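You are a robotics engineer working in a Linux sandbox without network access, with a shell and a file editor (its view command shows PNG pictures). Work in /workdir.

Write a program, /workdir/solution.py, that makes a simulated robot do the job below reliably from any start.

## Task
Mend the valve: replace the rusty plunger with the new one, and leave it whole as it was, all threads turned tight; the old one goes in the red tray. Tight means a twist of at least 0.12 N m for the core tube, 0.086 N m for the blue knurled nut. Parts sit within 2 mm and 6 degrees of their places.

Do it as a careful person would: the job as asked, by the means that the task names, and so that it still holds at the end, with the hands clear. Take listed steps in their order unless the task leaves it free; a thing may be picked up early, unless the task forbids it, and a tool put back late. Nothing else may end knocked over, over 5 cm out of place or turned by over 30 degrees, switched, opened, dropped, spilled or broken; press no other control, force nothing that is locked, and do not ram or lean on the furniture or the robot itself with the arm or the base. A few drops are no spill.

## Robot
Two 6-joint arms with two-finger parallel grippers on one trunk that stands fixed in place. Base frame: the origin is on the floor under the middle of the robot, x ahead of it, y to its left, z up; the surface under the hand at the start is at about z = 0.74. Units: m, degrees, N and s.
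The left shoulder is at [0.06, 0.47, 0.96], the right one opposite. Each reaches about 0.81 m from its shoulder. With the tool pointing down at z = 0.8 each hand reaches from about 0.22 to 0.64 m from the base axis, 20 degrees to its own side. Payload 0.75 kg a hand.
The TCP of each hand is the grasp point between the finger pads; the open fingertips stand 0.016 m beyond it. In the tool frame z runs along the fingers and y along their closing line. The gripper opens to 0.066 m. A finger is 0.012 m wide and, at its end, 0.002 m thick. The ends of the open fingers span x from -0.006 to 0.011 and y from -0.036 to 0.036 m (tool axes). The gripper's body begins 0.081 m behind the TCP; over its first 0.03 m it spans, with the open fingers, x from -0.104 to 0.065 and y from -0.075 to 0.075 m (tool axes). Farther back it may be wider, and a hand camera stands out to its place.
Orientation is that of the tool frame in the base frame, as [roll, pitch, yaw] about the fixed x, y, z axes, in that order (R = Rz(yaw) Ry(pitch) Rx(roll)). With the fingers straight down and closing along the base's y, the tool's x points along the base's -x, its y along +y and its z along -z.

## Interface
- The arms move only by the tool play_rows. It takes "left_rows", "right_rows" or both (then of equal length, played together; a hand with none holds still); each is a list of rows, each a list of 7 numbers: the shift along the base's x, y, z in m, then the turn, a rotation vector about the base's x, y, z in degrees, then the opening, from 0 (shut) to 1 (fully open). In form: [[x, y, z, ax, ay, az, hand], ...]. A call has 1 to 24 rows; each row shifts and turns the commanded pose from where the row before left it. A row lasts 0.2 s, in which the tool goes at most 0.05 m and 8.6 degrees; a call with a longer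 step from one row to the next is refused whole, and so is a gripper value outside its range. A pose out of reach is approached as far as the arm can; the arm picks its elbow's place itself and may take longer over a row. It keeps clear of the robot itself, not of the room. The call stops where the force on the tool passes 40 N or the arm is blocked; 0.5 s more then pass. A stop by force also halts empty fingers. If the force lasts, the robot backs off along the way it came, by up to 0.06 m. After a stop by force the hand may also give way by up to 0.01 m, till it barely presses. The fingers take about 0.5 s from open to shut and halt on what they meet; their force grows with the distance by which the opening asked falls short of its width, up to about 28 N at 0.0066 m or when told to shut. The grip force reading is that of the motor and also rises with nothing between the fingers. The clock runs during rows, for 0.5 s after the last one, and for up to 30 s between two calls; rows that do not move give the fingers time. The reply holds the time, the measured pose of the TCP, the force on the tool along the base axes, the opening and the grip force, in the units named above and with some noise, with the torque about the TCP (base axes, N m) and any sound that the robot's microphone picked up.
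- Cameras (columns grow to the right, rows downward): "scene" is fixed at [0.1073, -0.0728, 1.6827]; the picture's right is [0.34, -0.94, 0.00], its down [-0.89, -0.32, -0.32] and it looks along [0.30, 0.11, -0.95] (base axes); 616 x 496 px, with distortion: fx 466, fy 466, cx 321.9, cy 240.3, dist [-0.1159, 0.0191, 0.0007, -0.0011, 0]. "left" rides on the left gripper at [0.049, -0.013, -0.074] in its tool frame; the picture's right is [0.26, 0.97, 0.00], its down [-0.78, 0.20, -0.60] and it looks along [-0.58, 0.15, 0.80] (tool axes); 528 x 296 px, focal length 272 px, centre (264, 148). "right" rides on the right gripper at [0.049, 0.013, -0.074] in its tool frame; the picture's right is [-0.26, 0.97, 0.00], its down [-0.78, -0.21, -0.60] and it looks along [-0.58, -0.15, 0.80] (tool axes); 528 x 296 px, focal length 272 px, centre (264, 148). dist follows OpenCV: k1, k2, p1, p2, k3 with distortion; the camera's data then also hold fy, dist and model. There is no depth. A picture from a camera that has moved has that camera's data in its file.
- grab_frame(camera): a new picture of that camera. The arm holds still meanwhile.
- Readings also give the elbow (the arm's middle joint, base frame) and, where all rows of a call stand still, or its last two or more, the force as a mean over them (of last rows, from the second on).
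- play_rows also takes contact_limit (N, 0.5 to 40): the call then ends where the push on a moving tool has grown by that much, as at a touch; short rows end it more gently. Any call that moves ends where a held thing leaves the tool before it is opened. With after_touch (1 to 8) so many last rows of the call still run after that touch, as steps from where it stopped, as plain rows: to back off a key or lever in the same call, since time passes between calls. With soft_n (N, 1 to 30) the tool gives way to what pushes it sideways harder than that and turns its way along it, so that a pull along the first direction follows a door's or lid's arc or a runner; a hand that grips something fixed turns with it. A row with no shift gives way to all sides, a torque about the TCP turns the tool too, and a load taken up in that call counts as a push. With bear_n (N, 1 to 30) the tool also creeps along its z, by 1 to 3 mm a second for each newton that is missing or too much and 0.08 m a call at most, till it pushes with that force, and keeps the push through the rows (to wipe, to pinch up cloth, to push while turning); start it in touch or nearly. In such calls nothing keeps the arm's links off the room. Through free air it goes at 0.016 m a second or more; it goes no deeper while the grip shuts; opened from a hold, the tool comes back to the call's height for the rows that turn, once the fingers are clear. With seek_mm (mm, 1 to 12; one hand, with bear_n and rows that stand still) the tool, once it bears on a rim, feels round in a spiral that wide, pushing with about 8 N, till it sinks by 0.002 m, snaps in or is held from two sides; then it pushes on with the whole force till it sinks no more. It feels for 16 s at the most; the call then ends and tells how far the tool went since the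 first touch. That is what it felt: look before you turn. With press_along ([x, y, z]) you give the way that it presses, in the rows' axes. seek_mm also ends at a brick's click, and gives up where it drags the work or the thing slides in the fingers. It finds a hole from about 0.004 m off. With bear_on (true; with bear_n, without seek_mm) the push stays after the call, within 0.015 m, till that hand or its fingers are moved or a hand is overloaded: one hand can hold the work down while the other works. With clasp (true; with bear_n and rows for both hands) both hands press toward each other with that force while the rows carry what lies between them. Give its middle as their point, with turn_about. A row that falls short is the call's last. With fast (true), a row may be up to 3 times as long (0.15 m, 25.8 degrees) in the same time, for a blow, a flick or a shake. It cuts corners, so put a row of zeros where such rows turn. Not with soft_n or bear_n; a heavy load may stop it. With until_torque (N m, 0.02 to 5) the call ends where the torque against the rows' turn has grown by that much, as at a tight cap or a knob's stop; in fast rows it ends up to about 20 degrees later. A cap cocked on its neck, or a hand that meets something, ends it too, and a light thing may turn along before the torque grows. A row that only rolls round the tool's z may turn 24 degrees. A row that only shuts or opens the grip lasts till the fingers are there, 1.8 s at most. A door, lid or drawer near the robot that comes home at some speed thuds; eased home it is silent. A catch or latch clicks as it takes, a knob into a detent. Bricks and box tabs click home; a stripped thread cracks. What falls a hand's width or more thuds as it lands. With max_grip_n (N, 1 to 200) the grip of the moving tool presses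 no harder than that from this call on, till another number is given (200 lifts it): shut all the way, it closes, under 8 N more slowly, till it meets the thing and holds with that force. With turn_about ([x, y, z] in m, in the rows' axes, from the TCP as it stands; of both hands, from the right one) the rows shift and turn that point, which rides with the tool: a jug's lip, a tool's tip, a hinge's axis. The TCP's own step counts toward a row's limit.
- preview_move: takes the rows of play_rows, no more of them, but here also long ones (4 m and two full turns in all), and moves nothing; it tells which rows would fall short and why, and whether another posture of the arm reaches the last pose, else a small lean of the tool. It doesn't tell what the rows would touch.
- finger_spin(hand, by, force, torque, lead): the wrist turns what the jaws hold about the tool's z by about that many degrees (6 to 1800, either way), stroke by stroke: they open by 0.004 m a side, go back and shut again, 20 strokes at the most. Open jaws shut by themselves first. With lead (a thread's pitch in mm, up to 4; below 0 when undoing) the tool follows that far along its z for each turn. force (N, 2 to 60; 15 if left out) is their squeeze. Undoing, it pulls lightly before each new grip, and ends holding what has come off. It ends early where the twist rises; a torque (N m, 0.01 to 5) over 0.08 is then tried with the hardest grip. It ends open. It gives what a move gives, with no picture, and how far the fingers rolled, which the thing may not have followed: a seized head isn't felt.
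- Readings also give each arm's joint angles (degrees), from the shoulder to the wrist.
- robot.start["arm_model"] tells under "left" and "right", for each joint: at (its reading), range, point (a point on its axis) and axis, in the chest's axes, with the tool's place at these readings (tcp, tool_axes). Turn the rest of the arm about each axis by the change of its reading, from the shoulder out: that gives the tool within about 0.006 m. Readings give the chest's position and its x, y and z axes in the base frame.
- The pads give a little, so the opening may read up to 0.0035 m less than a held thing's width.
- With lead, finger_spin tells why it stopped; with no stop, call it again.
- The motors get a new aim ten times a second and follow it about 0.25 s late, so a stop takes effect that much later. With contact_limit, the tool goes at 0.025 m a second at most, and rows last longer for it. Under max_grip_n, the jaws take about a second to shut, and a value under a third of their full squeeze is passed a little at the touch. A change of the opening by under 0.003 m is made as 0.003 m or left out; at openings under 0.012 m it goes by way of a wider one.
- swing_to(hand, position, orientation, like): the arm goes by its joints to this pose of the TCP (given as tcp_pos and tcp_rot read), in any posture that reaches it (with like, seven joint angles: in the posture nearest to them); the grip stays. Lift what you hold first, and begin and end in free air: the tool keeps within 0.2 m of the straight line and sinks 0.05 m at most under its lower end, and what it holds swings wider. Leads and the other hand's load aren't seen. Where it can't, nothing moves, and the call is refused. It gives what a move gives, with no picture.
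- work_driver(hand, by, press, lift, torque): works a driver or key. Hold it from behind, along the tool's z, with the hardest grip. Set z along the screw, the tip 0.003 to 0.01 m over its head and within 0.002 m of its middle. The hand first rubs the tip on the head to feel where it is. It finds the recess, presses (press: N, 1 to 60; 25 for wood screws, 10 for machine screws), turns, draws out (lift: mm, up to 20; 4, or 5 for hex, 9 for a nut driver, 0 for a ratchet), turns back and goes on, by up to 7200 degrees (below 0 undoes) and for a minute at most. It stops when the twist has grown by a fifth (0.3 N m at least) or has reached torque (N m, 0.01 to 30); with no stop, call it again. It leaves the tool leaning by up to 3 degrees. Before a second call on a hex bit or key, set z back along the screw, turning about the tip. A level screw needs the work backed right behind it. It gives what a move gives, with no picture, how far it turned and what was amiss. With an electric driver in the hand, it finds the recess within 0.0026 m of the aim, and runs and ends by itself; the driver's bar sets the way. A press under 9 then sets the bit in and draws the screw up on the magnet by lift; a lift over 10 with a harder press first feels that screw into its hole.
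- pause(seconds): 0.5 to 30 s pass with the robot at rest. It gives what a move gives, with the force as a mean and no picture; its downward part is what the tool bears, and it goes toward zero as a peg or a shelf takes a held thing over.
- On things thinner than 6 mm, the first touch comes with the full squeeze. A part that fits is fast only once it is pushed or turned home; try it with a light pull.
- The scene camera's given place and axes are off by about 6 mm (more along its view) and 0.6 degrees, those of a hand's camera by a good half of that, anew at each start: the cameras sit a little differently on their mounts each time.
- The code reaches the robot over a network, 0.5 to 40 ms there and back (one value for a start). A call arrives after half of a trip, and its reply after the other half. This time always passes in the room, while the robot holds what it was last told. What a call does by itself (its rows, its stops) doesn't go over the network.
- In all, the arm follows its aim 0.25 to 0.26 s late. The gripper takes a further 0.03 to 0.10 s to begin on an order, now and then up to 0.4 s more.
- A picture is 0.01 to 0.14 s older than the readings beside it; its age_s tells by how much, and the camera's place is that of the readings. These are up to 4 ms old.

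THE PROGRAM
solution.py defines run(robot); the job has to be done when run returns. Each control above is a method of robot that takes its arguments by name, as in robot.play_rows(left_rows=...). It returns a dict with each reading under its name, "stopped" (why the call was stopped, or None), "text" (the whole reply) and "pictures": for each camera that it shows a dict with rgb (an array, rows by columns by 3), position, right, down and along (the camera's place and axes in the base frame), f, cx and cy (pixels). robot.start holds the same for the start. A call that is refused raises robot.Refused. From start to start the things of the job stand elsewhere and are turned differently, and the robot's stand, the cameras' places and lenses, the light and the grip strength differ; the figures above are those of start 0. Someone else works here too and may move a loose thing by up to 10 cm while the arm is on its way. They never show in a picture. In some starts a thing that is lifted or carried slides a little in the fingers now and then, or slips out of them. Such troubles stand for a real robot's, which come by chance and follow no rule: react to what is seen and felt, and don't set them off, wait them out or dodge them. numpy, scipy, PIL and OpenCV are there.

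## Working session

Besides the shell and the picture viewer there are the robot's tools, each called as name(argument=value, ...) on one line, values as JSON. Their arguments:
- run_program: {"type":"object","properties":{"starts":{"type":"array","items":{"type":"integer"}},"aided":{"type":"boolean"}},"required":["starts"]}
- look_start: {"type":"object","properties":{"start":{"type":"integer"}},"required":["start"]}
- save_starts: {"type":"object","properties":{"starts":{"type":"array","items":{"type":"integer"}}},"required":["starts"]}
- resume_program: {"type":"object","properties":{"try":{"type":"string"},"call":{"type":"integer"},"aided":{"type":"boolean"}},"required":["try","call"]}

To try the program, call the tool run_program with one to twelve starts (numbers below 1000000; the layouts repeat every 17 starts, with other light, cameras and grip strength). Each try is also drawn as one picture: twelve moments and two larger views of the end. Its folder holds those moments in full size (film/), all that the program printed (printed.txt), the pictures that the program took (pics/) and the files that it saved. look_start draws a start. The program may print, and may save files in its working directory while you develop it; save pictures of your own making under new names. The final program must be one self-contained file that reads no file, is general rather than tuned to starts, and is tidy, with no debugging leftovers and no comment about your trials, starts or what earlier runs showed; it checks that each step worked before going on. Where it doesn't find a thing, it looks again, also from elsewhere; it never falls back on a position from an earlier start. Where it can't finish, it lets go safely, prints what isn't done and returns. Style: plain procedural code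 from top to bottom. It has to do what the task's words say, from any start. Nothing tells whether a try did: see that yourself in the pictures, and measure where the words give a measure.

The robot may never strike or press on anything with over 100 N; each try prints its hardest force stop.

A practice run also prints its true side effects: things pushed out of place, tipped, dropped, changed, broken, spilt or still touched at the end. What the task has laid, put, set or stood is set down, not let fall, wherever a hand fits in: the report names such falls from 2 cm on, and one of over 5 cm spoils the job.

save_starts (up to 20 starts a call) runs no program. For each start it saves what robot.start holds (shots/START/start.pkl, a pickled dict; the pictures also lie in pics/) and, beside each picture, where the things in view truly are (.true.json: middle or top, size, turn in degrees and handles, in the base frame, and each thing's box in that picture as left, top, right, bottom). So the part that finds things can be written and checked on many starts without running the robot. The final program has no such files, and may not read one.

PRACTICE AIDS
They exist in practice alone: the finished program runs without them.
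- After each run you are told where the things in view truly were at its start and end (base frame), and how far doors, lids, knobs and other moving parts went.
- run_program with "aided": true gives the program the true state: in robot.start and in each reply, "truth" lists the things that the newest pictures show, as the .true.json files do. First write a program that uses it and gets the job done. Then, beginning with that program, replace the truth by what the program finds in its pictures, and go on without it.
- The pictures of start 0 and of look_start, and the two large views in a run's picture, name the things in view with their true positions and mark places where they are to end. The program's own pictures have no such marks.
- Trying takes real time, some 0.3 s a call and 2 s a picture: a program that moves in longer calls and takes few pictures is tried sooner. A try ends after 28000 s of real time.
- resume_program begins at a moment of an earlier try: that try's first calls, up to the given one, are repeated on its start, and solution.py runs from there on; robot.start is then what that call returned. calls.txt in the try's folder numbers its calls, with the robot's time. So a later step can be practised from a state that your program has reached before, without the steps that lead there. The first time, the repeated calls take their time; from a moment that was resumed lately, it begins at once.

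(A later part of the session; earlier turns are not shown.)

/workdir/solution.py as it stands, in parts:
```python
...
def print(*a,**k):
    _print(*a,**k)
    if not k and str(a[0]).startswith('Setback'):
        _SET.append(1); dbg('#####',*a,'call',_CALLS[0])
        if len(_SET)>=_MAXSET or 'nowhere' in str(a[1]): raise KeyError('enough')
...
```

```bash
cd /workdir && python build.py && rm -rf src_067 && cp -r src src_067 && awk 'length>120' solution.py; wc -l solution.py; python - <<'EOF'
import ast,builtins,collections
s=open('/workdir/solution.py').read(); t=ast.parse(s)
loads=collections.Counter(n.id for n in ast.walk(t) if isinstance(n,ast.Name) and isinstance(n.ctx,ast.Load))
top=[]
for n in t.body:
    if isinstance(n,(ast.FunctionDef,ast.ClassDef)): top.append(n.name)
    elif isinstance(n,ast.Assign): top+=[x.id for a in n.targets for x in ast.walk(a) if isinstance(x,ast.Name)]
    elif isinstance(n,(ast.Import,ast.ImportFrom)): top+=[(a.asname or a.name) for a in n.names]
print('unused',[n for n in top if not loads[n]], 'dups',[n for n,c in collections.Counter(top).items() if c>1])
for f in t.body:
    if isinstance(f,ast.FunctionDef):
        st={n.id for n in ast.walk(f) if isinstance(n,ast.Name) and isinstance(n.ctx,ast.Store)}|{a.arg for n in ast.walk(f) if isinstance(n,ast.arguments) for a in n.args+([n.vararg] if n.vararg else [])+([n.kwarg] if n.kwarg else [])}|{n.name for n in ast.walk(f) if isinstance(n,(ast.FunctionDef,ast.ExceptHandler)) and n is not f}
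        ld={n.id for n in ast.walk(f) if isinstance(n,ast.Name) and isinstance(n.ctx,ast.Load)}
        u=st-ld-{'_'}; 
        if u: print(f.name,'unused local',u)
        m=ld-st-set(top)-set(dir(builtins))
        if m: print(f.name,'UNDEFINED',m)
EOF
grep -n -i -E "truth|debug|dbg|trial|start [0-9]|layout|earlier|pickle|open\(|print\(" solution.py; sed -n 110,165p src/10_geometry.py; sed -n 1,60p src/20_vision.py
```

```text
2006 solution.py
unused ['run'] dups []
box_points UNDEFINED {'spacing'}
1986:            print("Setback:", setback)
2006:    print("Not done: " + "; ".join(words for words, _, _ in steps) if steps else "The valve is mended.")
    back = inverse(frame)
    return [SimpleNamespace(corners=place(frame, solid.corners), planes=solid.planes @ back, backdrop=solid.backdrop)
            for solid in solids]


def hidden(points, eye, solids, margin):
    """Which points lie behind one of the solids, each grown by the margin."""
    covered = np.zeros(len(points), bool)
    for solid in solids:
        start = solid.planes[:, :3] @ eye + solid.planes[:, 3] - margin
        slope = (points - eye) @ solid.planes[:, :3].T
        crossing = -start / np.where(abs(slope) < 1e-12, 1e-12, slope)
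        enter = np.where(slope < 0, crossing, 0).max(1)
        leave = np.where(slope >= 0, crossing, 1).min(1)
        covered |= enter < np.minimum(leave, 1)
    return covered


def rim_samples(outline, spacing):
    """Points along an outline, with its direction and the number of the side at each."""
    sides = np.roll(outline, -1, 0) - outline
    lengths = np.linalg.norm(sides, axis=1)
    count = max(8, int(lengths.sum() / spacing))
    along = (np.arange(count) + 0.5) * lengths.sum() / count
    side = np.searchsorted(np.cumsum(lengths), along)
    part = (along - np.cumsum(lengths)[side]) / lengths[side] + 1
    return outline[side] + sides[side] * part[:, None], unit(sides)[side], side


def prism_edges(solid, eye, spacing):
    """Points and directions of the edges that a prism turns to the eye."""
    eye = place(inverse(solid.frame), eye)
    sides = unit(np.roll(solid.outline, -1, 0) - solid.outline)
    facing = ((eye[:2] - solid.outline) * np.c_[sides[:, 1], -sides[:, 0]]).sum(1) > 0
    points, directions = [np.zeros((0, 3))], [np.zeros((0, 3))]
    for end in solid.rims:
        z = solid.ends[end]
        face_seen = (eye[2] > z) == bool(end)
        rim, tangent, side = rim_samples(solid.outline, spacing)
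        rims = [(rim[facing[side] | face_seen], tangent[facing[side] | face_seen])]
        if face_seen and solid.bore is not None:
            rims.append(rim_samples(polygon(solid.bore * MM), spacing)[:2])
        for rim, tangent in rims:
            points.append(np.c_[rim, np.full(len(rim), z)])
            directions.append(np.c_[tangent, np.zeros(len(rim))])
    sharp = (sides * np.roll(sides, 1, 0)).sum(1) < 0.8
    before = np.roll(facing, 1)
    count = max(1, int(np.ptp(solid.ends) / spacing))
    heights = solid.ends[0] + (np.arange(count) + 0.5) * np.ptp(solid.ends) / count
    for corner in solid.outline[(facing != before) | (sharp & facing)]:
        points.append(np.c_[np.tile(corner, (count, 1)), heights])
        directions.append(np.tile(Z, (count, 1)))
    return place(solid.frame, np.concatenate(points)), np.concatenate(directions) @ solid.frame[:3, :3].T


# ---------------------------------------------------------------- fitting solids to pictures

EDGE_STEP = 14.0  # the step in colour that counts as half an edge


def project(view, points):
    """Pixel positions of points; those behind the camera land far outside the picture."""
    local = place(inverse(view.camera), points)
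    flat = local[..., :2] / np.maximum(local[..., 2:], 1e-3)
    return flat * view.focal + view.centre


def sight_lines(view, pixels):
    flat = (np.asarray(pixels, float) - view.centre) / view.focal
    return unit(np.concatenate([flat, np.ones_like(flat[..., :1])], -1) @ view.camera[:3, :3].T)


def on_plane(view, pixels, height):
    """Where the sight lines of pixels meet a level plane."""
    lines, eye = sight_lines(view, pixels), view.camera[:3, 3]
    return eye + lines * (height - eye[2]) / np.minimum(lines[..., 2:], -1e-3)


def pixel_scale(view, point):
    """Pixels for each metre at a point."""
    return view.focal / np.linalg.norm(point - view.camera[:3, 3])


def in_picture(view, pixels, border=3):
    size = np.array(view.image.shape[1::-1])
    return np.all((pixels >= border) & (pixels <= size - 1 - border), axis=-1)


def sample(image, pixels):
    """The image at a two-dimensional array of pixel positions."""
    return cv2.remap(image, pixels.astype(np.float32), None, cv2.INTER_LINEAR, borderMode=cv2.BORDER_REPLICATE)


def visible_edges(view, solids, frame, spacing_px=4):
    """Edge points of a model that show in a view: in the model's frame, as pixels, and their pixel normals."""
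    eye = place(inverse(frame), view.camera[:3, 3])
    spacing = spacing_px * np.linalg.norm(eye - solids[0].corners.mean(0)) / view.focal
    edges = [prism_edges(solid, eye, spacing) for solid in solids if hasattr(solid, "outline")]
    edges += [solid.wires for solid in solids if hasattr(solid, "wires")]
    points, directions = (np.concatenate(part) for part in zip(*edges))
    pixels = project(view, place(frame, points))
    tangent = unit(project(view, place(frame, points + 1e-4 * directions)) - pixels)
    seen = in_picture(view, pixels) & ~hidden(points, eye, solids, -0.2 * MM)
    seen &= ~hidden(place(frame, points), view.camera[:3, 3], view.blockers, 0.4 * MM)
    return points[seen], pixels[seen], np.c_[-tangent[:, 1], tangent[:, 0]][seen]


def edge_peaks(view, pixels, normals, reach):
    """Offsets and strengths (0 to 1) of the colour edges that cross each normal."""
    offsets = np.arange(-reach - 1.5, reach + 1.6, 0.5)
    lines = pixels[:, None] + normals[:, None] * offsets[:, None]
    aside = np.c_[normals[:, 1], -normals[:, 0]][:, None]
    profile = sum(sample(view.image, lines + k * aside) for k in (-1, 0, 1)) / 3
    slope = np.linalg.norm(profile[:, 3:] - profile[:, :-3], axis=2)
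    left, middle, right = slope[:, :-2], slope[:, 1:-1], slope[:, 2:]
```

run_program(starts=[400,401,402,403,404,405,406,407,408,409,410,411])

```text
start 400: the program ran to its end; ended at 2292 s after 1474 calls; force stops 0; side effects: none; picture: runs/068_start400/film.png
truly, at the start (base frame, m): new plunger middle [0.358, 0.055, 0.763], turned -42.0 degrees; black coil middle [0.425, 0.001, 0.834], turned -90.0 degrees; core tube middle [0.425, 0.005, 0.83], turned -90.0 degrees; blue knurled nut middle [0.425, 0.005, 0.86], turned -90.0 degrees; reject tray top [0.508, -0.123, 0.744], turned 121.0 degrees; plunger holder middle [0.395, -0.185, 0.75], turned -90.0 degrees; red tray middle [0.508, -0.123, 0.752], turned 121.0 degrees; red lead middle [0.333, -0.461, 0.745]; blue lead middle [0.363, -0.473, 0.746]
truly, at the end (base frame, m): black coil middle [0.425, 0.001, 0.834], turned -88.0 degrees; core tube middle [0.425, 0.005, 0.83], turned 117.0 degrees; blue knurled nut middle [0.425, 0.005, 0.86], turned -145.0 degrees; rusty plunger middle [0.498, -0.105, 0.767], turned -107.0 degrees; reject tray top [0.508, -0.123, 0.744], turned 121.0 degrees; red lead middle [0.333, -0.461, 0.745]; blue lead middle [0.363, -0.473, 0.746]; plunger holder middle [0.395, -0.185, 0.75], turned -90.0 degrees; blue plug middle [0.386, -0.523, 0.747], turned -90.0 degrees; red plug middle [0.386, -0.569, 0.747], turned -90.0 degrees; red tray middle [0.508, -0.123, 0.752], turned 121.0 degrees
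Setback: stopped in row 5 (left hand): the held thing left the tool; the commanded pose is now the measured one
Setback: stopped in row 3 (left hand): the held thing left the tool; the commanded pose is now the measured one
Setback: stopped in row 6 (left hand): the held thing left the tool; the commanded pose is now the measured one
Setback: the spring isn't in its place
The valve is mended.

start 401: the program ran to its end; ended at 1384 s after 1008 calls; force stops 0; side effects: none; picture: runs/068_start401/film.png
truly, at the start (base frame, m): new plunger middle [0.277, 0.113, 0.763], turned 133.0 degrees; black coil middle [0.425, 0.151, 0.834], turned -90.0 degrees; core tube middle [0.425, 0.155, 0.83], turned -90.0 degrees; blue knurled nut middle [0.425, 0.155, 0.86], turned -90.0 degrees; reject tray top [0.504, 0.019, 0.744], turned -129.0 degrees; plunger holder middle [0.395, -0.035, 0.75], turned -90.0 degrees; red tray middle [0.504, 0.019, 0.752], turned -129.0 degrees; red lead middle [0.333, -0.311, 0.745]; blue lead middle [0.363, -0.323, 0.746]; valve leaflet middle [0.739, 0.078, 0.873], turned -87.0 degrees; blue plug middle [0.386, -0.373, 0.747], turned -90.0 degrees
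truly, at the end (base frame, m): black coil middle [0.425, 0.151, 0.834], turned -89.0 degrees; core tube middle [0.425, 0.155, 0.83], turned 30.0 degrees; blue knurled nut middle [0.425, 0.155, 0.86], turned -54.0 degrees; red lead middle [0.333, -0.311, 0.745]; blue lead middle [0.363, -0.323, 0.746]; blue plug middle [0.386, -0.373, 0.747], turned -90.0 degrees; red plug middle [0.386, -0.419, 0.747], turned -90.0 degrees; plunger holder middle [0.395, -0.035, 0.75], turned -90.0 degrees
The valve is mended.

start 402: the program ran to its end; ended at 1392 s after 1021 calls; force stops 0; side effects: none; picture: runs/068_start402/film.png
truly, at the start (base frame, m): new plunger middle [0.456, 0.086, 0.763], turned -62.0 degrees; black coil middle [0.375, 0.051, 0.834], turned -90.0 degrees; core tube middle [0.375, 0.055, 0.83], turned -90.0 degrees; blue knurled nut middle [0.375, 0.055, 0.86], turned -90.0 degrees; reject tray top [0.449, -0.067, 0.744], turned 91.0 degrees; plunger holder middle [0.345, -0.135, 0.75], turned -90.0 degrees; red tray middle [0.449, -0.067, 0.752], turned 91.0 degrees; red lead middle [0.283, -0.411, 0.745]; blue lead middle [0.313, -0.423, 0.746]; valve leaflet middle [0.678, -0.028, 0.873], turned -88.0 degrees; blue plug middle [0.336, -0.473, 0.747], turned -90.0 degrees
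truly, at the end (base frame, m): black coil middle [0.375, 0.052, 0.834], turned -88.0 degrees; core tube middle [0.375, 0.055, 0.83], turned 15.0 degrees; blue knurled nut middle [0.375, 0.055, 0.86], turned -63.0 degrees; rusty plunger middle [0.449, -0.07, 0.767], turned -49.0 degrees; reject tray top [0.449, -0.067, 0.744], turned 91.0 degrees; red lead middle [0.283, -0.411, 0.745]; blue lead middle [0.313, -0.423, 0.746]; blue plug middle [0.336, -0.473, 0.747], turned -90.0 degrees; red plug middle [0.336, -0.519, 0.747], turned -90.0 degrees; plunger holder middle [0.345, -0.135, 0.75], turned -90.0 degrees; red tray middle [0.449, -0.067, 0.752], turned 91.0 degrees
The valve is mended.

start 403: the program ran to its end; ended at 1561 s after 1104 calls; force stops 0; side effects: none; picture: runs/068_start403/film.png
truly, at the start (base frame, m): new plunger middle [0.358, 0.293, 0.747], turned -89.0 degrees; black coil middle [0.425, 0.251, 0.834], turned -90.0 degrees; core tube middle [0.425, 0.255, 0.83], turned -90.0 degrees; blue knurled nut middle [0.425, 0.255, 0.86], turned -90.0 degrees; reject tray top [0.491, 0.087, 0.744], turned 96.0 degrees; plunger holder middle [0.395, 0.065, 0.75], turned -90.0 degrees; red tray middle [0.491, 0.087, 0.752], turned 96.0 degrees; red lead middle [0.333, -0.211, 0.745]; blue lead middle [0.363, -0.223, 0.746]; blue plug middle [0.386, -0.273, 0.747], turned -90.0 degrees; red plug middle [0.386, -0.319, 0.747], turned -90.0 degrees
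truly, at the end (base frame, m): black coil middle [0.425, 0.252, 0.834], turned -89.0 degrees; core tube middle [0.425, 0.255, 0.83], turned 26.0 degrees; blue knurled nut middle [0.425, 0.255, 0.86], turned -58.0 degrees; rusty plunger middle [0.491, 0.088, 0.767], turned -15.0 degrees; red plug middle [0.386, -0.319, 0.747], turned -90.0 degrees; blue plug middle [0.386, -0.273, 0.747], turned -90.0 degrees; blue lead middle [0.363, -0.223, 0.746]; red lead middle [0.333, -0.211, 0.745]
The valve is mended.

start 404: the program ran to its end; ended at 1296 s after 974 calls; force stops 0; side effects: none; picture: runs/068_start404/film.png
truly, at the start (base frame, m): new plunger middle [0.365, 0.025, 0.763], turned 104.0 degrees; black coil middle [0.375, 0.151, 0.834], turned -90.0 degrees; core tube middle [0.375, 0.155, 0.83], turned -90.0 degrees; blue knurled nut middle [0.375, 0.155, 0.86], turned -90.0 degrees; reject tray top [0.471, 0.11, 0.744], turned 64.0 degrees; plunger holder middle [0.345, -0.035, 0.75], turned -90.0 degrees; red tray middle [0.471, 0.11, 0.752], turned 64.0 degrees; red lead middle [0.283, -0.311, 0.745]; blue lead middle [0.313, -0.323, 0.746]
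truly, at the end (base frame, m): black coil middle [0.375, 0.152, 0.834], turned -89.0 degrees; core tube middle [0.375, 0.155, 0.83], turned 12.0 degrees; blue knurled nut middle [0.375, 0.155, 0.86], turned -71.0 degrees; rusty plunger middle [0.471, 0.109, 0.767], turned -96.0 degrees; reject tray top [0.471, 0.11, 0.744], turned 64.0 degrees; blue lead middle [0.313, -0.323, 0.746]; red lead middle [0.283, -0.311, 0.745]; blue plug middle [0.336, -0.373, 0.747], turned -90.0 degrees; red plug middle [0.336, -0.419, 0.747], turned -90.0 degrees; plunger holder middle [0.345, -0.035, 0.75], turned -90.0 degrees
The valve is mended.

start 405: the program ran to its end; ended at 1419 s after 1032 calls; force stops 0; side effects: none; picture: runs/068_start405/film.png
truly, at the start (base frame, m): new plunger middle [0.465, 0.023, 0.763], turned -151.0 degrees; black coil middle [0.375, 0.151, 0.834], turned -90.0 degrees; core tube middle [0.375, 0.155, 0.83], turned -90.0 degrees; blue knurled nut middle [0.375, 0.155, 0.86], turned -90.0 degrees; reject tray top [0.381, -0.124, 0.744], turned -176.0 degrees; plunger holder middle [0.345, -0.035, 0.75], turned -90.0 degrees; red tray middle [0.381, -0.124, 0.752], turned -176.0 degrees; valve leaflet middle [0.611, 0.124, 0.873], turned -96.0 degrees; red lead middle [0.283, -0.311, 0.745]; blue lead middle [0.313, -0.323, 0.746]; blue plug middle [0.336, -0.373, 0.747], turned -90.0 degrees
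truly, at the end (base frame, m): black coil middle [0.375, 0.151, 0.834], turned -87.0 degrees; core tube middle [0.375, 0.155, 0.83], turned 31.0 degrees; blue knurled nut middle [0.375, 0.155, 0.86], turned -62.0 degrees; rusty plunger middle [0.383, -0.127, 0.767], turned -153.0 degrees; reject tray top [0.381, -0.124, 0.744], turned -176.0 degrees; blue lead middle [0.313, -0.323, 0.746]; red lead middle [0.283, -0.311, 0.745]; blue plug middle [0.336, -0.373, 0.747], turned -90.0 degrees; red plug middle [0.336, -0.419, 0.747], turned -90.0 degrees; red tray middle [0.381, -0.124, 0.752], turned -176.0 degrees; plunger holder middle [0.345, -0.035, 0.75], turned -90.0 degrees
Setback: the coil met something on its way down
The valve is mended.

start 406: the program ran to its end; ended at 1449 s after 1003 calls; force stops 0; side effects: none; picture: runs/068_start406/film.png
truly, at the start (base frame, m): new plunger middle [0.283, -0.074, 0.763], turned 60.0 degrees; black coil middle [0.375, 0.151, 0.834], turned -90.0 degrees; core tube middle [0.375, 0.155, 0.83], turned -90.0 degrees; blue knurled nut middle [0.375, 0.155, 0.86], turned -90.0 degrees; reject tray top [0.465, -0.035, 0.744], turned -90.0 degrees; plunger holder middle [0.345, -0.035, 0.75], turned -90.0 degrees; red tray middle [0.465, -0.035, 0.752], turned -90.0 degrees; red lead middle [0.283, -0.311, 0.745]; blue lead middle [0.313, -0.323, 0.746]; valve leaflet middle [0.675, 0.1, 0.873], turned -77.0 degrees; blue plug middle [0.336, -0.373, 0.747], turned -90.0 degrees
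truly, at the end (base frame, m): black coil middle [0.375, 0.151, 0.834], turned -89.0 degrees; core tube middle [0.375, 0.155, 0.83], turned 30.0 degrees; blue knurled nut middle [0.375, 0.155, 0.86], turned -30.0 degrees; rusty plunger middle [0.469, -0.037, 0.767], turned -135.0 degrees; reject tray top [0.465, -0.035, 0.744], turned -90.0 degrees; blue lead middle [0.313, -0.323, 0.746]; red lead middle [0.283, -0.311, 0.745]; blue plug middle [0.336, -0.373, 0.747], turned -90.0 degrees; red plug middle [0.336, -0.419, 0.747], turned -90.0 degrees; plunger holder middle [0.345, -0.035, 0.75], turned -90.0 degrees
Setback: stopped in row 5 (left hand): the held thing left the tool; the commanded pose is now the measured one
The valve is mended.

start 407: the program ran to its end; ended at 1677 s after 1164 calls; force stops 0; side effects: none; picture: runs/068_start407/film.png
truly, at the start (base frame, m): new plunger middle [0.397, 0.223, 0.747], turned -45.0 degrees; black coil middle [0.37, 0.16, 0.834], turned -45.0 degrees; core tube middle [0.368, 0.163, 0.83], turned -45.0 degrees; blue knurled nut middle [0.368, 0.163, 0.86], turned -45.0 degrees; reject tray top [0.51, 0.122, 0.744], turned -93.0 degrees; valve leaflet middle [0.591, 0.382, 0.873], turned -42.0 degrees; plunger holder middle [0.481, 0.007, 0.75], turned -45.0 degrees; red tray middle [0.51, 0.122, 0.752], turned -93.0 degrees
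truly, at the end (base frame, m): black coil middle [0.37, 0.16, 0.834], turned -44.0 degrees; core tube middle [0.368, 0.163, 0.83], turned 95.0 degrees; blue knurled nut middle [0.368, 0.163, 0.86], turned 9.0 degrees; rusty plunger middle [0.512, 0.12, 0.767], turned 157.0 degrees; reject tray top [0.51, 0.122, 0.744], turned -93.0 degrees; valve leaflet middle [0.591, 0.382, 0.873], turned -42.0 degrees
Setback: stopped in row 2 (left hand): the held thing left the tool; the commanded pose is now the measured one
Setback: the spring is not where it was
The valve is mended.

start 408: the program ran to its end; ended at 1494 s after 1132 calls; force stops 0; side effects: none; picture: runs/068_start408/film.png
truly, at the start (base frame, m): new plunger middle [0.305, -0.085, 0.763], turned 8.0 degrees; black coil middle [0.425, 0.101, 0.834], turned -90.0 degrees; core tube middle [0.425, 0.105, 0.83], turned -90.0 degrees; blue knurled nut middle [0.425, 0.105, 0.86], turned -90.0 degrees; plunger holder middle [0.395, -0.085, 0.75], turned -90.0 degrees; red tray middle [0.524, 0.091, 0.752], turned 9.0 degrees; red lead middle [0.333, -0.361, 0.745]; blue lead middle [0.363, -0.373, 0.746]
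truly, at the end (base frame, m): black coil middle [0.425, 0.102, 0.834], turned -89.0 degrees; core tube middle [0.425, 0.105, 0.83], turned 17.0 degrees; blue knurled nut middle [0.425, 0.105, 0.86], turned -61.0 degrees; rusty plunger middle [0.526, 0.089, 0.767], turned -80.0 degrees; reject tray top [0.524, 0.091, 0.744], turned 9.0 degrees; red lead middle [0.333, -0.361, 0.745]; blue lead middle [0.363, -0.373, 0.746]; blue plug middle [0.386, -0.423, 0.747], turned -90.0 degrees; red plug middle [0.386, -0.469, 0.747], turned -90.0 degrees; plunger holder middle [0.395, -0.085, 0.75], turned -90.0 degrees
The valve is mended.

start 409: the program ran to its end; ended at 1389 s after 1009 calls; force stops 0; side effects: none; picture: runs/068_start409/film.png
truly, at the start (base frame, m): new plunger middle [0.475, 0.166, 0.763], turned -125.0 degrees; black coil middle [0.375, 0.151, 0.834], turned -90.0 degrees; core tube middle [0.375, 0.155, 0.83], turned -90.0 degrees; blue knurled nut middle [0.375, 0.155, 0.86], turned -90.0 degrees; reject tray top [0.449, 0.016, 0.744], turned -129.0 degrees; plunger holder middle [0.345, -0.035, 0.75], turned -90.0 degrees; red tray middle [0.449, 0.016, 0.752], turned -129.0 degrees; valve leaflet middle [0.673, 0.138, 0.873], turned -94.0 degrees; red lead middle [0.283, -0.311, 0.745]; blue lead middle [0.313, -0.323, 0.746]
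truly, at the end (base frame, m): black coil middle [0.375, 0.152, 0.834], turned -90.0 degrees; core tube middle [0.375, 0.155, 0.83], turned 40.0 degrees; blue knurled nut middle [0.375, 0.155, 0.86], turned -42.0 degrees; rusty plunger middle [0.45, 0.015, 0.767], turned -91.0 degrees; reject tray top [0.449, 0.016, 0.744], turned -129.0 degrees; blue lead middle [0.313, -0.323, 0.746]; blue plug middle [0.336, -0.373, 0.747], turned -90.0 degrees; red lead middle [0.283, -0.311, 0.745]; red plug middle [0.336, -0.419, 0.747], turned -90.0 degrees; plunger holder middle [0.345, -0.035, 0.75], turned -90.0 degrees
Setback: stopped in row 2 (left hand): the held thing left the tool; the commanded pose is now the measured one
The valve is mended.

start 410: the program ran to its end; ended at 1406 s after 1020 calls; force stops 0; side effects: none; picture: runs/068_start410/film.png
truly, at the start (base frame, m): new plunger middle [0.322, -0.046, 0.763], turned 172.0 degrees; black coil middle [0.375, 0.201, 0.834], turned -90.0 degrees; core tube middle [0.375, 0.205, 0.83], turned -90.0 degrees; blue knurled nut middle [0.375, 0.205, 0.86], turned -90.0 degrees; reject tray top [0.448, 0.064, 0.744], turned 149.0 degrees; plunger holder middle [0.345, 0.015, 0.75], turned -90.0 degrees; red tray middle [0.448, 0.064, 0.752], turned 149.0 degrees; red lead middle [0.283, -0.261, 0.745]; blue lead middle [0.313, -0.273, 0.746]; blue plug middle [0.336, -0.323, 0.747], turned -90.0 degrees
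truly, at the end (base frame, m): black coil middle [0.375, 0.201, 0.834], turned -90.0 degrees; core tube middle [0.375, 0.205, 0.83], turned 29.0 degrees; blue knurled nut middle [0.375, 0.205, 0.86], turned -51.0 degrees; rusty plunger middle [0.45, 0.06, 0.767], turned -89.0 degrees; blue plug middle [0.336, -0.323, 0.747], turned -90.0 degrees; red plug middle [0.336, -0.369, 0.747], turned -90.0 degrees; blue lead middle [0.313, -0.273, 0.746]; red lead middle [0.283, -0.261, 0.745]
The valve is mended.

start 411: the program ran to its end; ended at 1310 s after 979 calls; force stops 0; side effects: none; picture: runs/068_start411/film.png
truly, at the start (base frame, m): new plunger middle [0.307, 0.2, 0.763], turned 118.0 degrees; black coil middle [0.375, 0.201, 0.834], turned -90.0 degrees; core tube middle [0.375, 0.205, 0.83], turned -90.0 degrees; blue knurled nut middle [0.375, 0.205, 0.86], turned -90.0 degrees; reject tray top [0.446, 0.058, 0.744], turned 113.0 degrees; plunger holder middle [0.345, 0.015, 0.75], turned -90.0 degrees; red tray middle [0.446, 0.058, 0.752], turned 113.0 degrees; red lead middle [0.283, -0.261, 0.745]; blue lead middle [0.313, -0.273, 0.746]; blue plug middle [0.336, -0.323, 0.747], turned -90.0 degrees
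truly, at the end (base frame, m): black coil middle [0.375, 0.201, 0.834], turned -89.0 degrees; core tube middle [0.375, 0.205, 0.83], turned 10.0 degrees; blue knurled nut middle [0.375, 0.205, 0.86], turned -51.0 degrees; rusty plunger middle [0.445, 0.059, 0.767], turned -91.0 degrees; blue plug middle [0.336, -0.323, 0.747], turned -90.0 degrees; red plug middle [0.336, -0.369, 0.747], turned -90.0 degrees; blue lead middle [0.313, -0.273, 0.746]; red lead middle [0.283, -0.261, 0.745]
The valve is mended.
```

```bash
cd /workdir; ls runs | tail -15; wc -l solution.py; md5sum solution.py; ls runs/068_start401
```

```text
065_start26
066_start26
067_start158
068_start400
068_start401
068_start402
068_start403
068_start404
068_start405
068_start406
068_start407
068_start408
068_start409
068_start410
068_start411
2006 solution.py
5191873cc64b3075a48527a44ec9ad5e  solution.py
calls.txt
film
film.png
pics
printed.txt
solution.py
```

View /workdir/runs/068_start401/film.png

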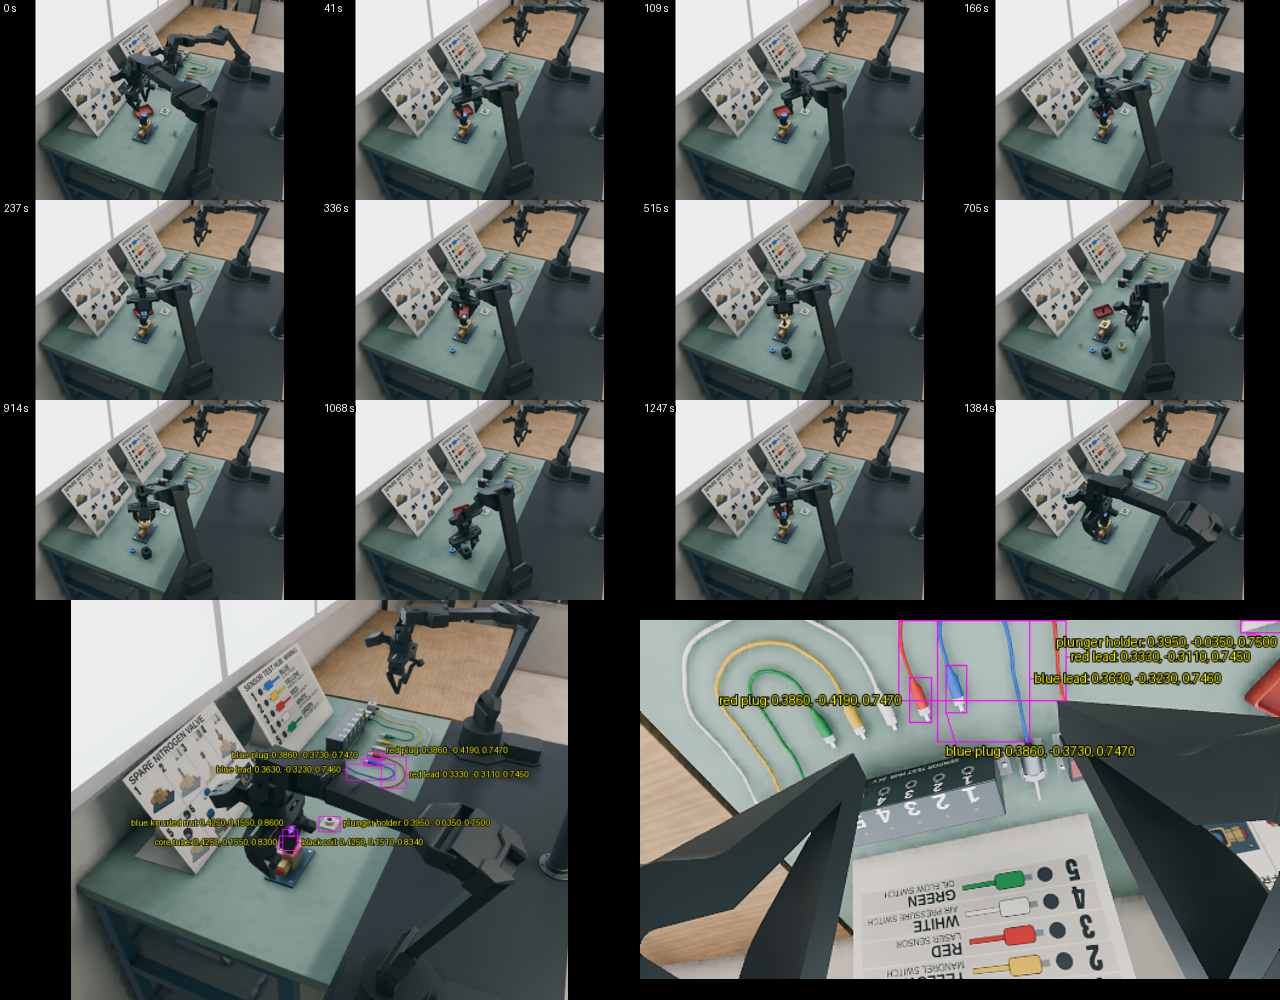

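```bash
cd /workdir; ls runs/068_start401/film; ls runs/068_start401/pics | grep png | tail -40; cat runs/068_start401/printed.txt; cat t78.py
```

```text
00_0s.png
01_41s.png
02_109s.png
03_166s.png
04_237s.png
05_336s.png
06_515s.png
07_705s.png
08_914s.png
09_1068s.png
10_1247s.png
11_1384s.png
445_left.png
452_left.png
476_left.png
492_left.png
500_left.png
505_left.png
520_left.png
522_left.png
550_left.png
553_left.png
558_left.png
570_left.png
572_left.png
592_left.png
595_left.png
599_left.png
619_left.png
621_left.png
679_left.png
694_left.png
734_left.png
774_left.png
792_left.png
795_left.png
798_left.png
803_left.png
824_left.png
826_left.png
869_left.png
872_left.png
875_left.png
880_left.png
896_left.png
898_left.png
914_left.png
928_left.png
941_left.png
958_left.png
971_left.png
993_left.png
The valve is mended.
import sys,glob,json,numpy as np,cv2
from PIL import Image
run=glob.glob(f'/workdir/runs/{sys.argv[1]}')[0]; a,b=int(sys.argv[2]),int(sys.argv[3]); step=int(sys.argv[4]) if len(sys.argv)>4 else 1
fs=sorted((int(f.split('/')[-1].split('_')[0]),f) for f in glob.glob(run+'/pics/*left.png'))
fs=[x for x in fs if a<=x[0]<=b][::step][:20]
T=[]
for k,f in fs:
    im=np.ascontiguousarray(np.array(Image.open(f).convert('RGB'))[::-1,::-1]); im=cv2.resize(im,None,fx=.75,fy=.75,interpolation=cv2.INTER_AREA)
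    cv2.putText(im,str(k),(3,14),0,.5,(255,255,0),1); T.append(im)
while len(T)%4: T.append(np.zeros_like(T[0]))
Image.fromarray(np.vstack([np.hstack(T[i:i+4]) for i in range(0,len(T),4)])).save('v/a.png'); print([k for k,_ in fs])
```

```bash
cd /workdir; python - <<'E'
from PIL import Image
fs=['00_0s','07_705s','08_914s','09_1068s','10_1247s','11_1384s']
ims=[Image.open(f'runs/068_start401/film/{f}.png').convert('RGB') for f in fs]
print(ims[0].size)
W,H=ims[0].size
box=(int(W*.3),int(H*.45),int(W*.62),int(H*.85))
cs=[i.crop(box).resize((480,480),Image.LANCZOS) for i in ims]
o=Image.new('RGB',(1440,960))
for k,c in enumerate(cs): o.paste(c,((k%3)*480,(k//3)*480))
o.save('v/b.png')
E
python t78.py 068_start401 440 630
```

```text
(640, 400)
[445, 452, 476, 492, 500, 505, 520, 522, 550, 553, 558, 570, 572, 592, 595, 599, 619, 621]
```

View /workdir/v/b.png

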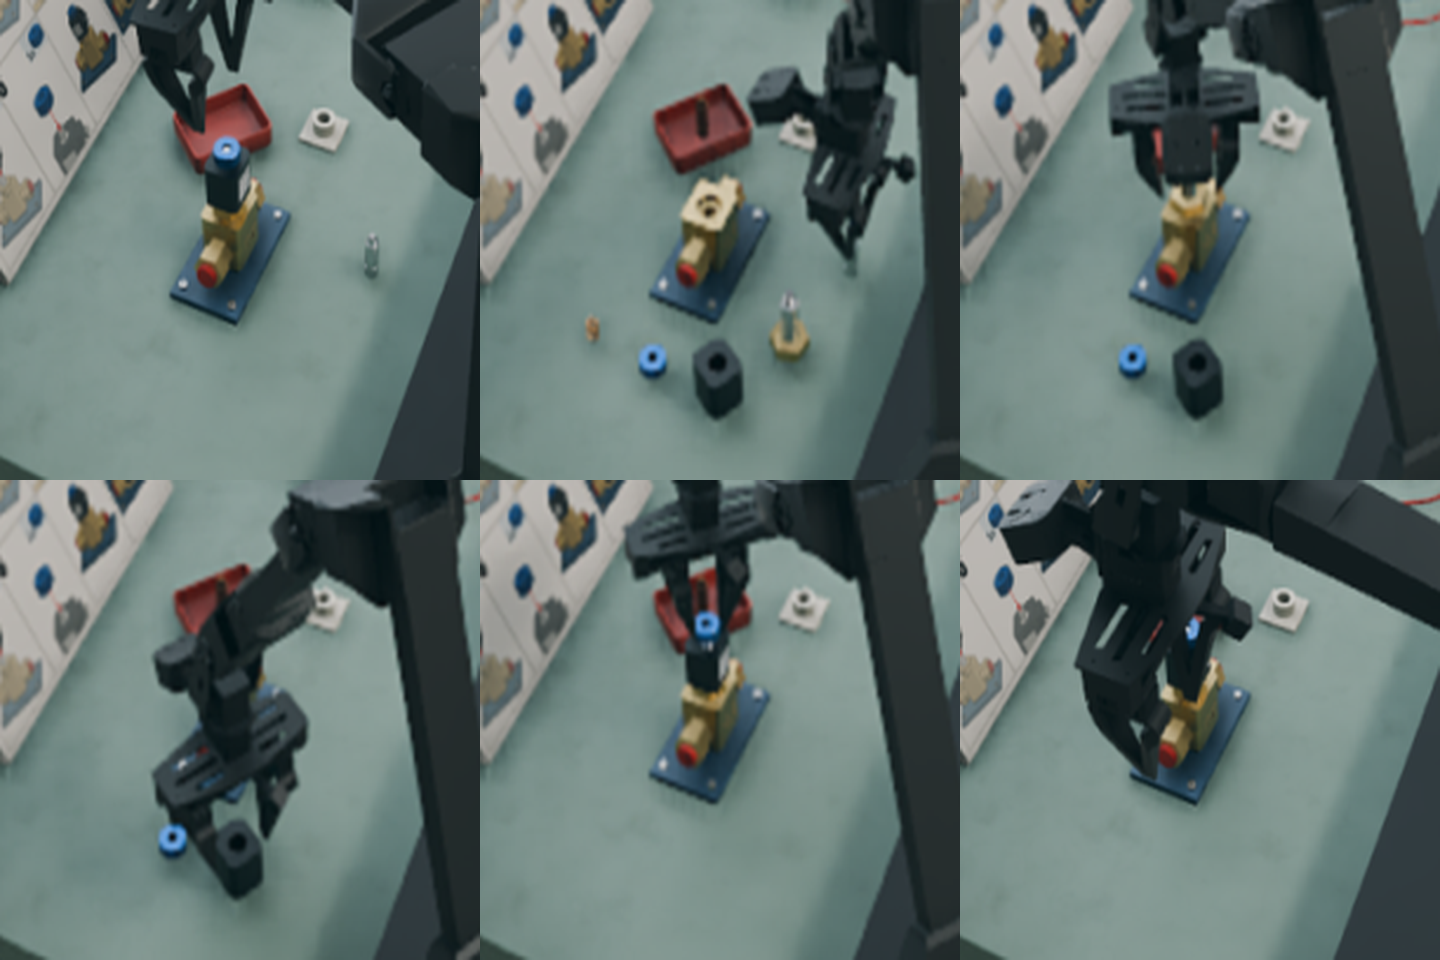

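View /workdir/v/a.png

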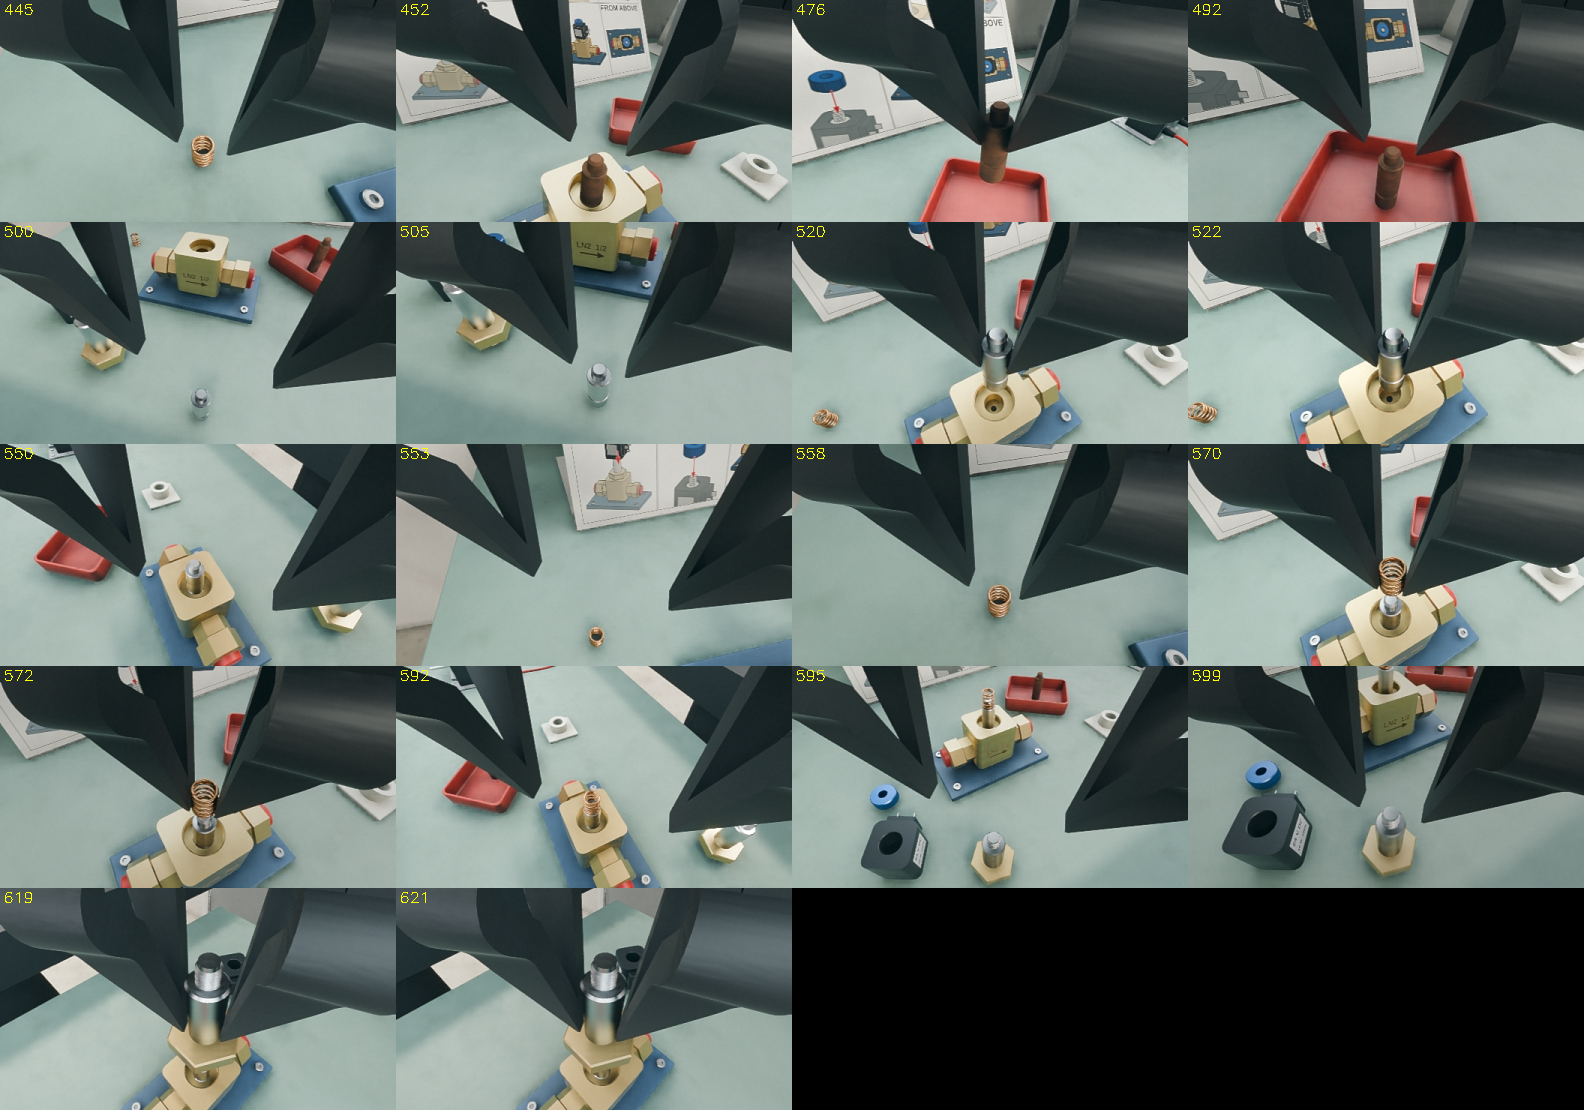

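```bash
cd /workdir; for s in 400 405 406 407 409; do echo "== $s"; cat runs/068_start$s/printed.txt; done; python - <<'E'
from PIL import Image
import glob
o=Image.new('RGB',(1600,1200))
for k,s in enumerate(range(400,412)):
    im=Image.open(f'runs/068_start{s}/film.png').convert('RGB')
    c=im.crop((70,600,570,1000)).resize((400,320),Image.LANCZOS)
    o.paste(c,((k%4)*400,(k//4)*320))
o.crop((0,0,1600,960)).save('v/b.png')
E
```

```text
== 400
Setback: stopped in row 5 (left hand): the held thing left the tool; the commanded pose is now the measured one
Setback: stopped in row 3 (left hand): the held thing left the tool; the commanded pose is now the measured one
Setback: stopped in row 6 (left hand): the held thing left the tool; the commanded pose is now the measured one
Setback: the spring isn't in its place
The valve is mended.
== 405
Setback: the coil met something on its way down
The valve is mended.
== 406
Setback: stopped in row 5 (left hand): the held thing left the tool; the commanded pose is now the measured one
The valve is mended.
== 407
Setback: stopped in row 2 (left hand): the held thing left the tool; the commanded pose is now the measured one
Setback: the spring is not where it was
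The valve is mended.
== 409
Setback: stopped in row 2 (left hand): the held thing left the tool; the commanded pose is now the measured one
The valve is mended.
```

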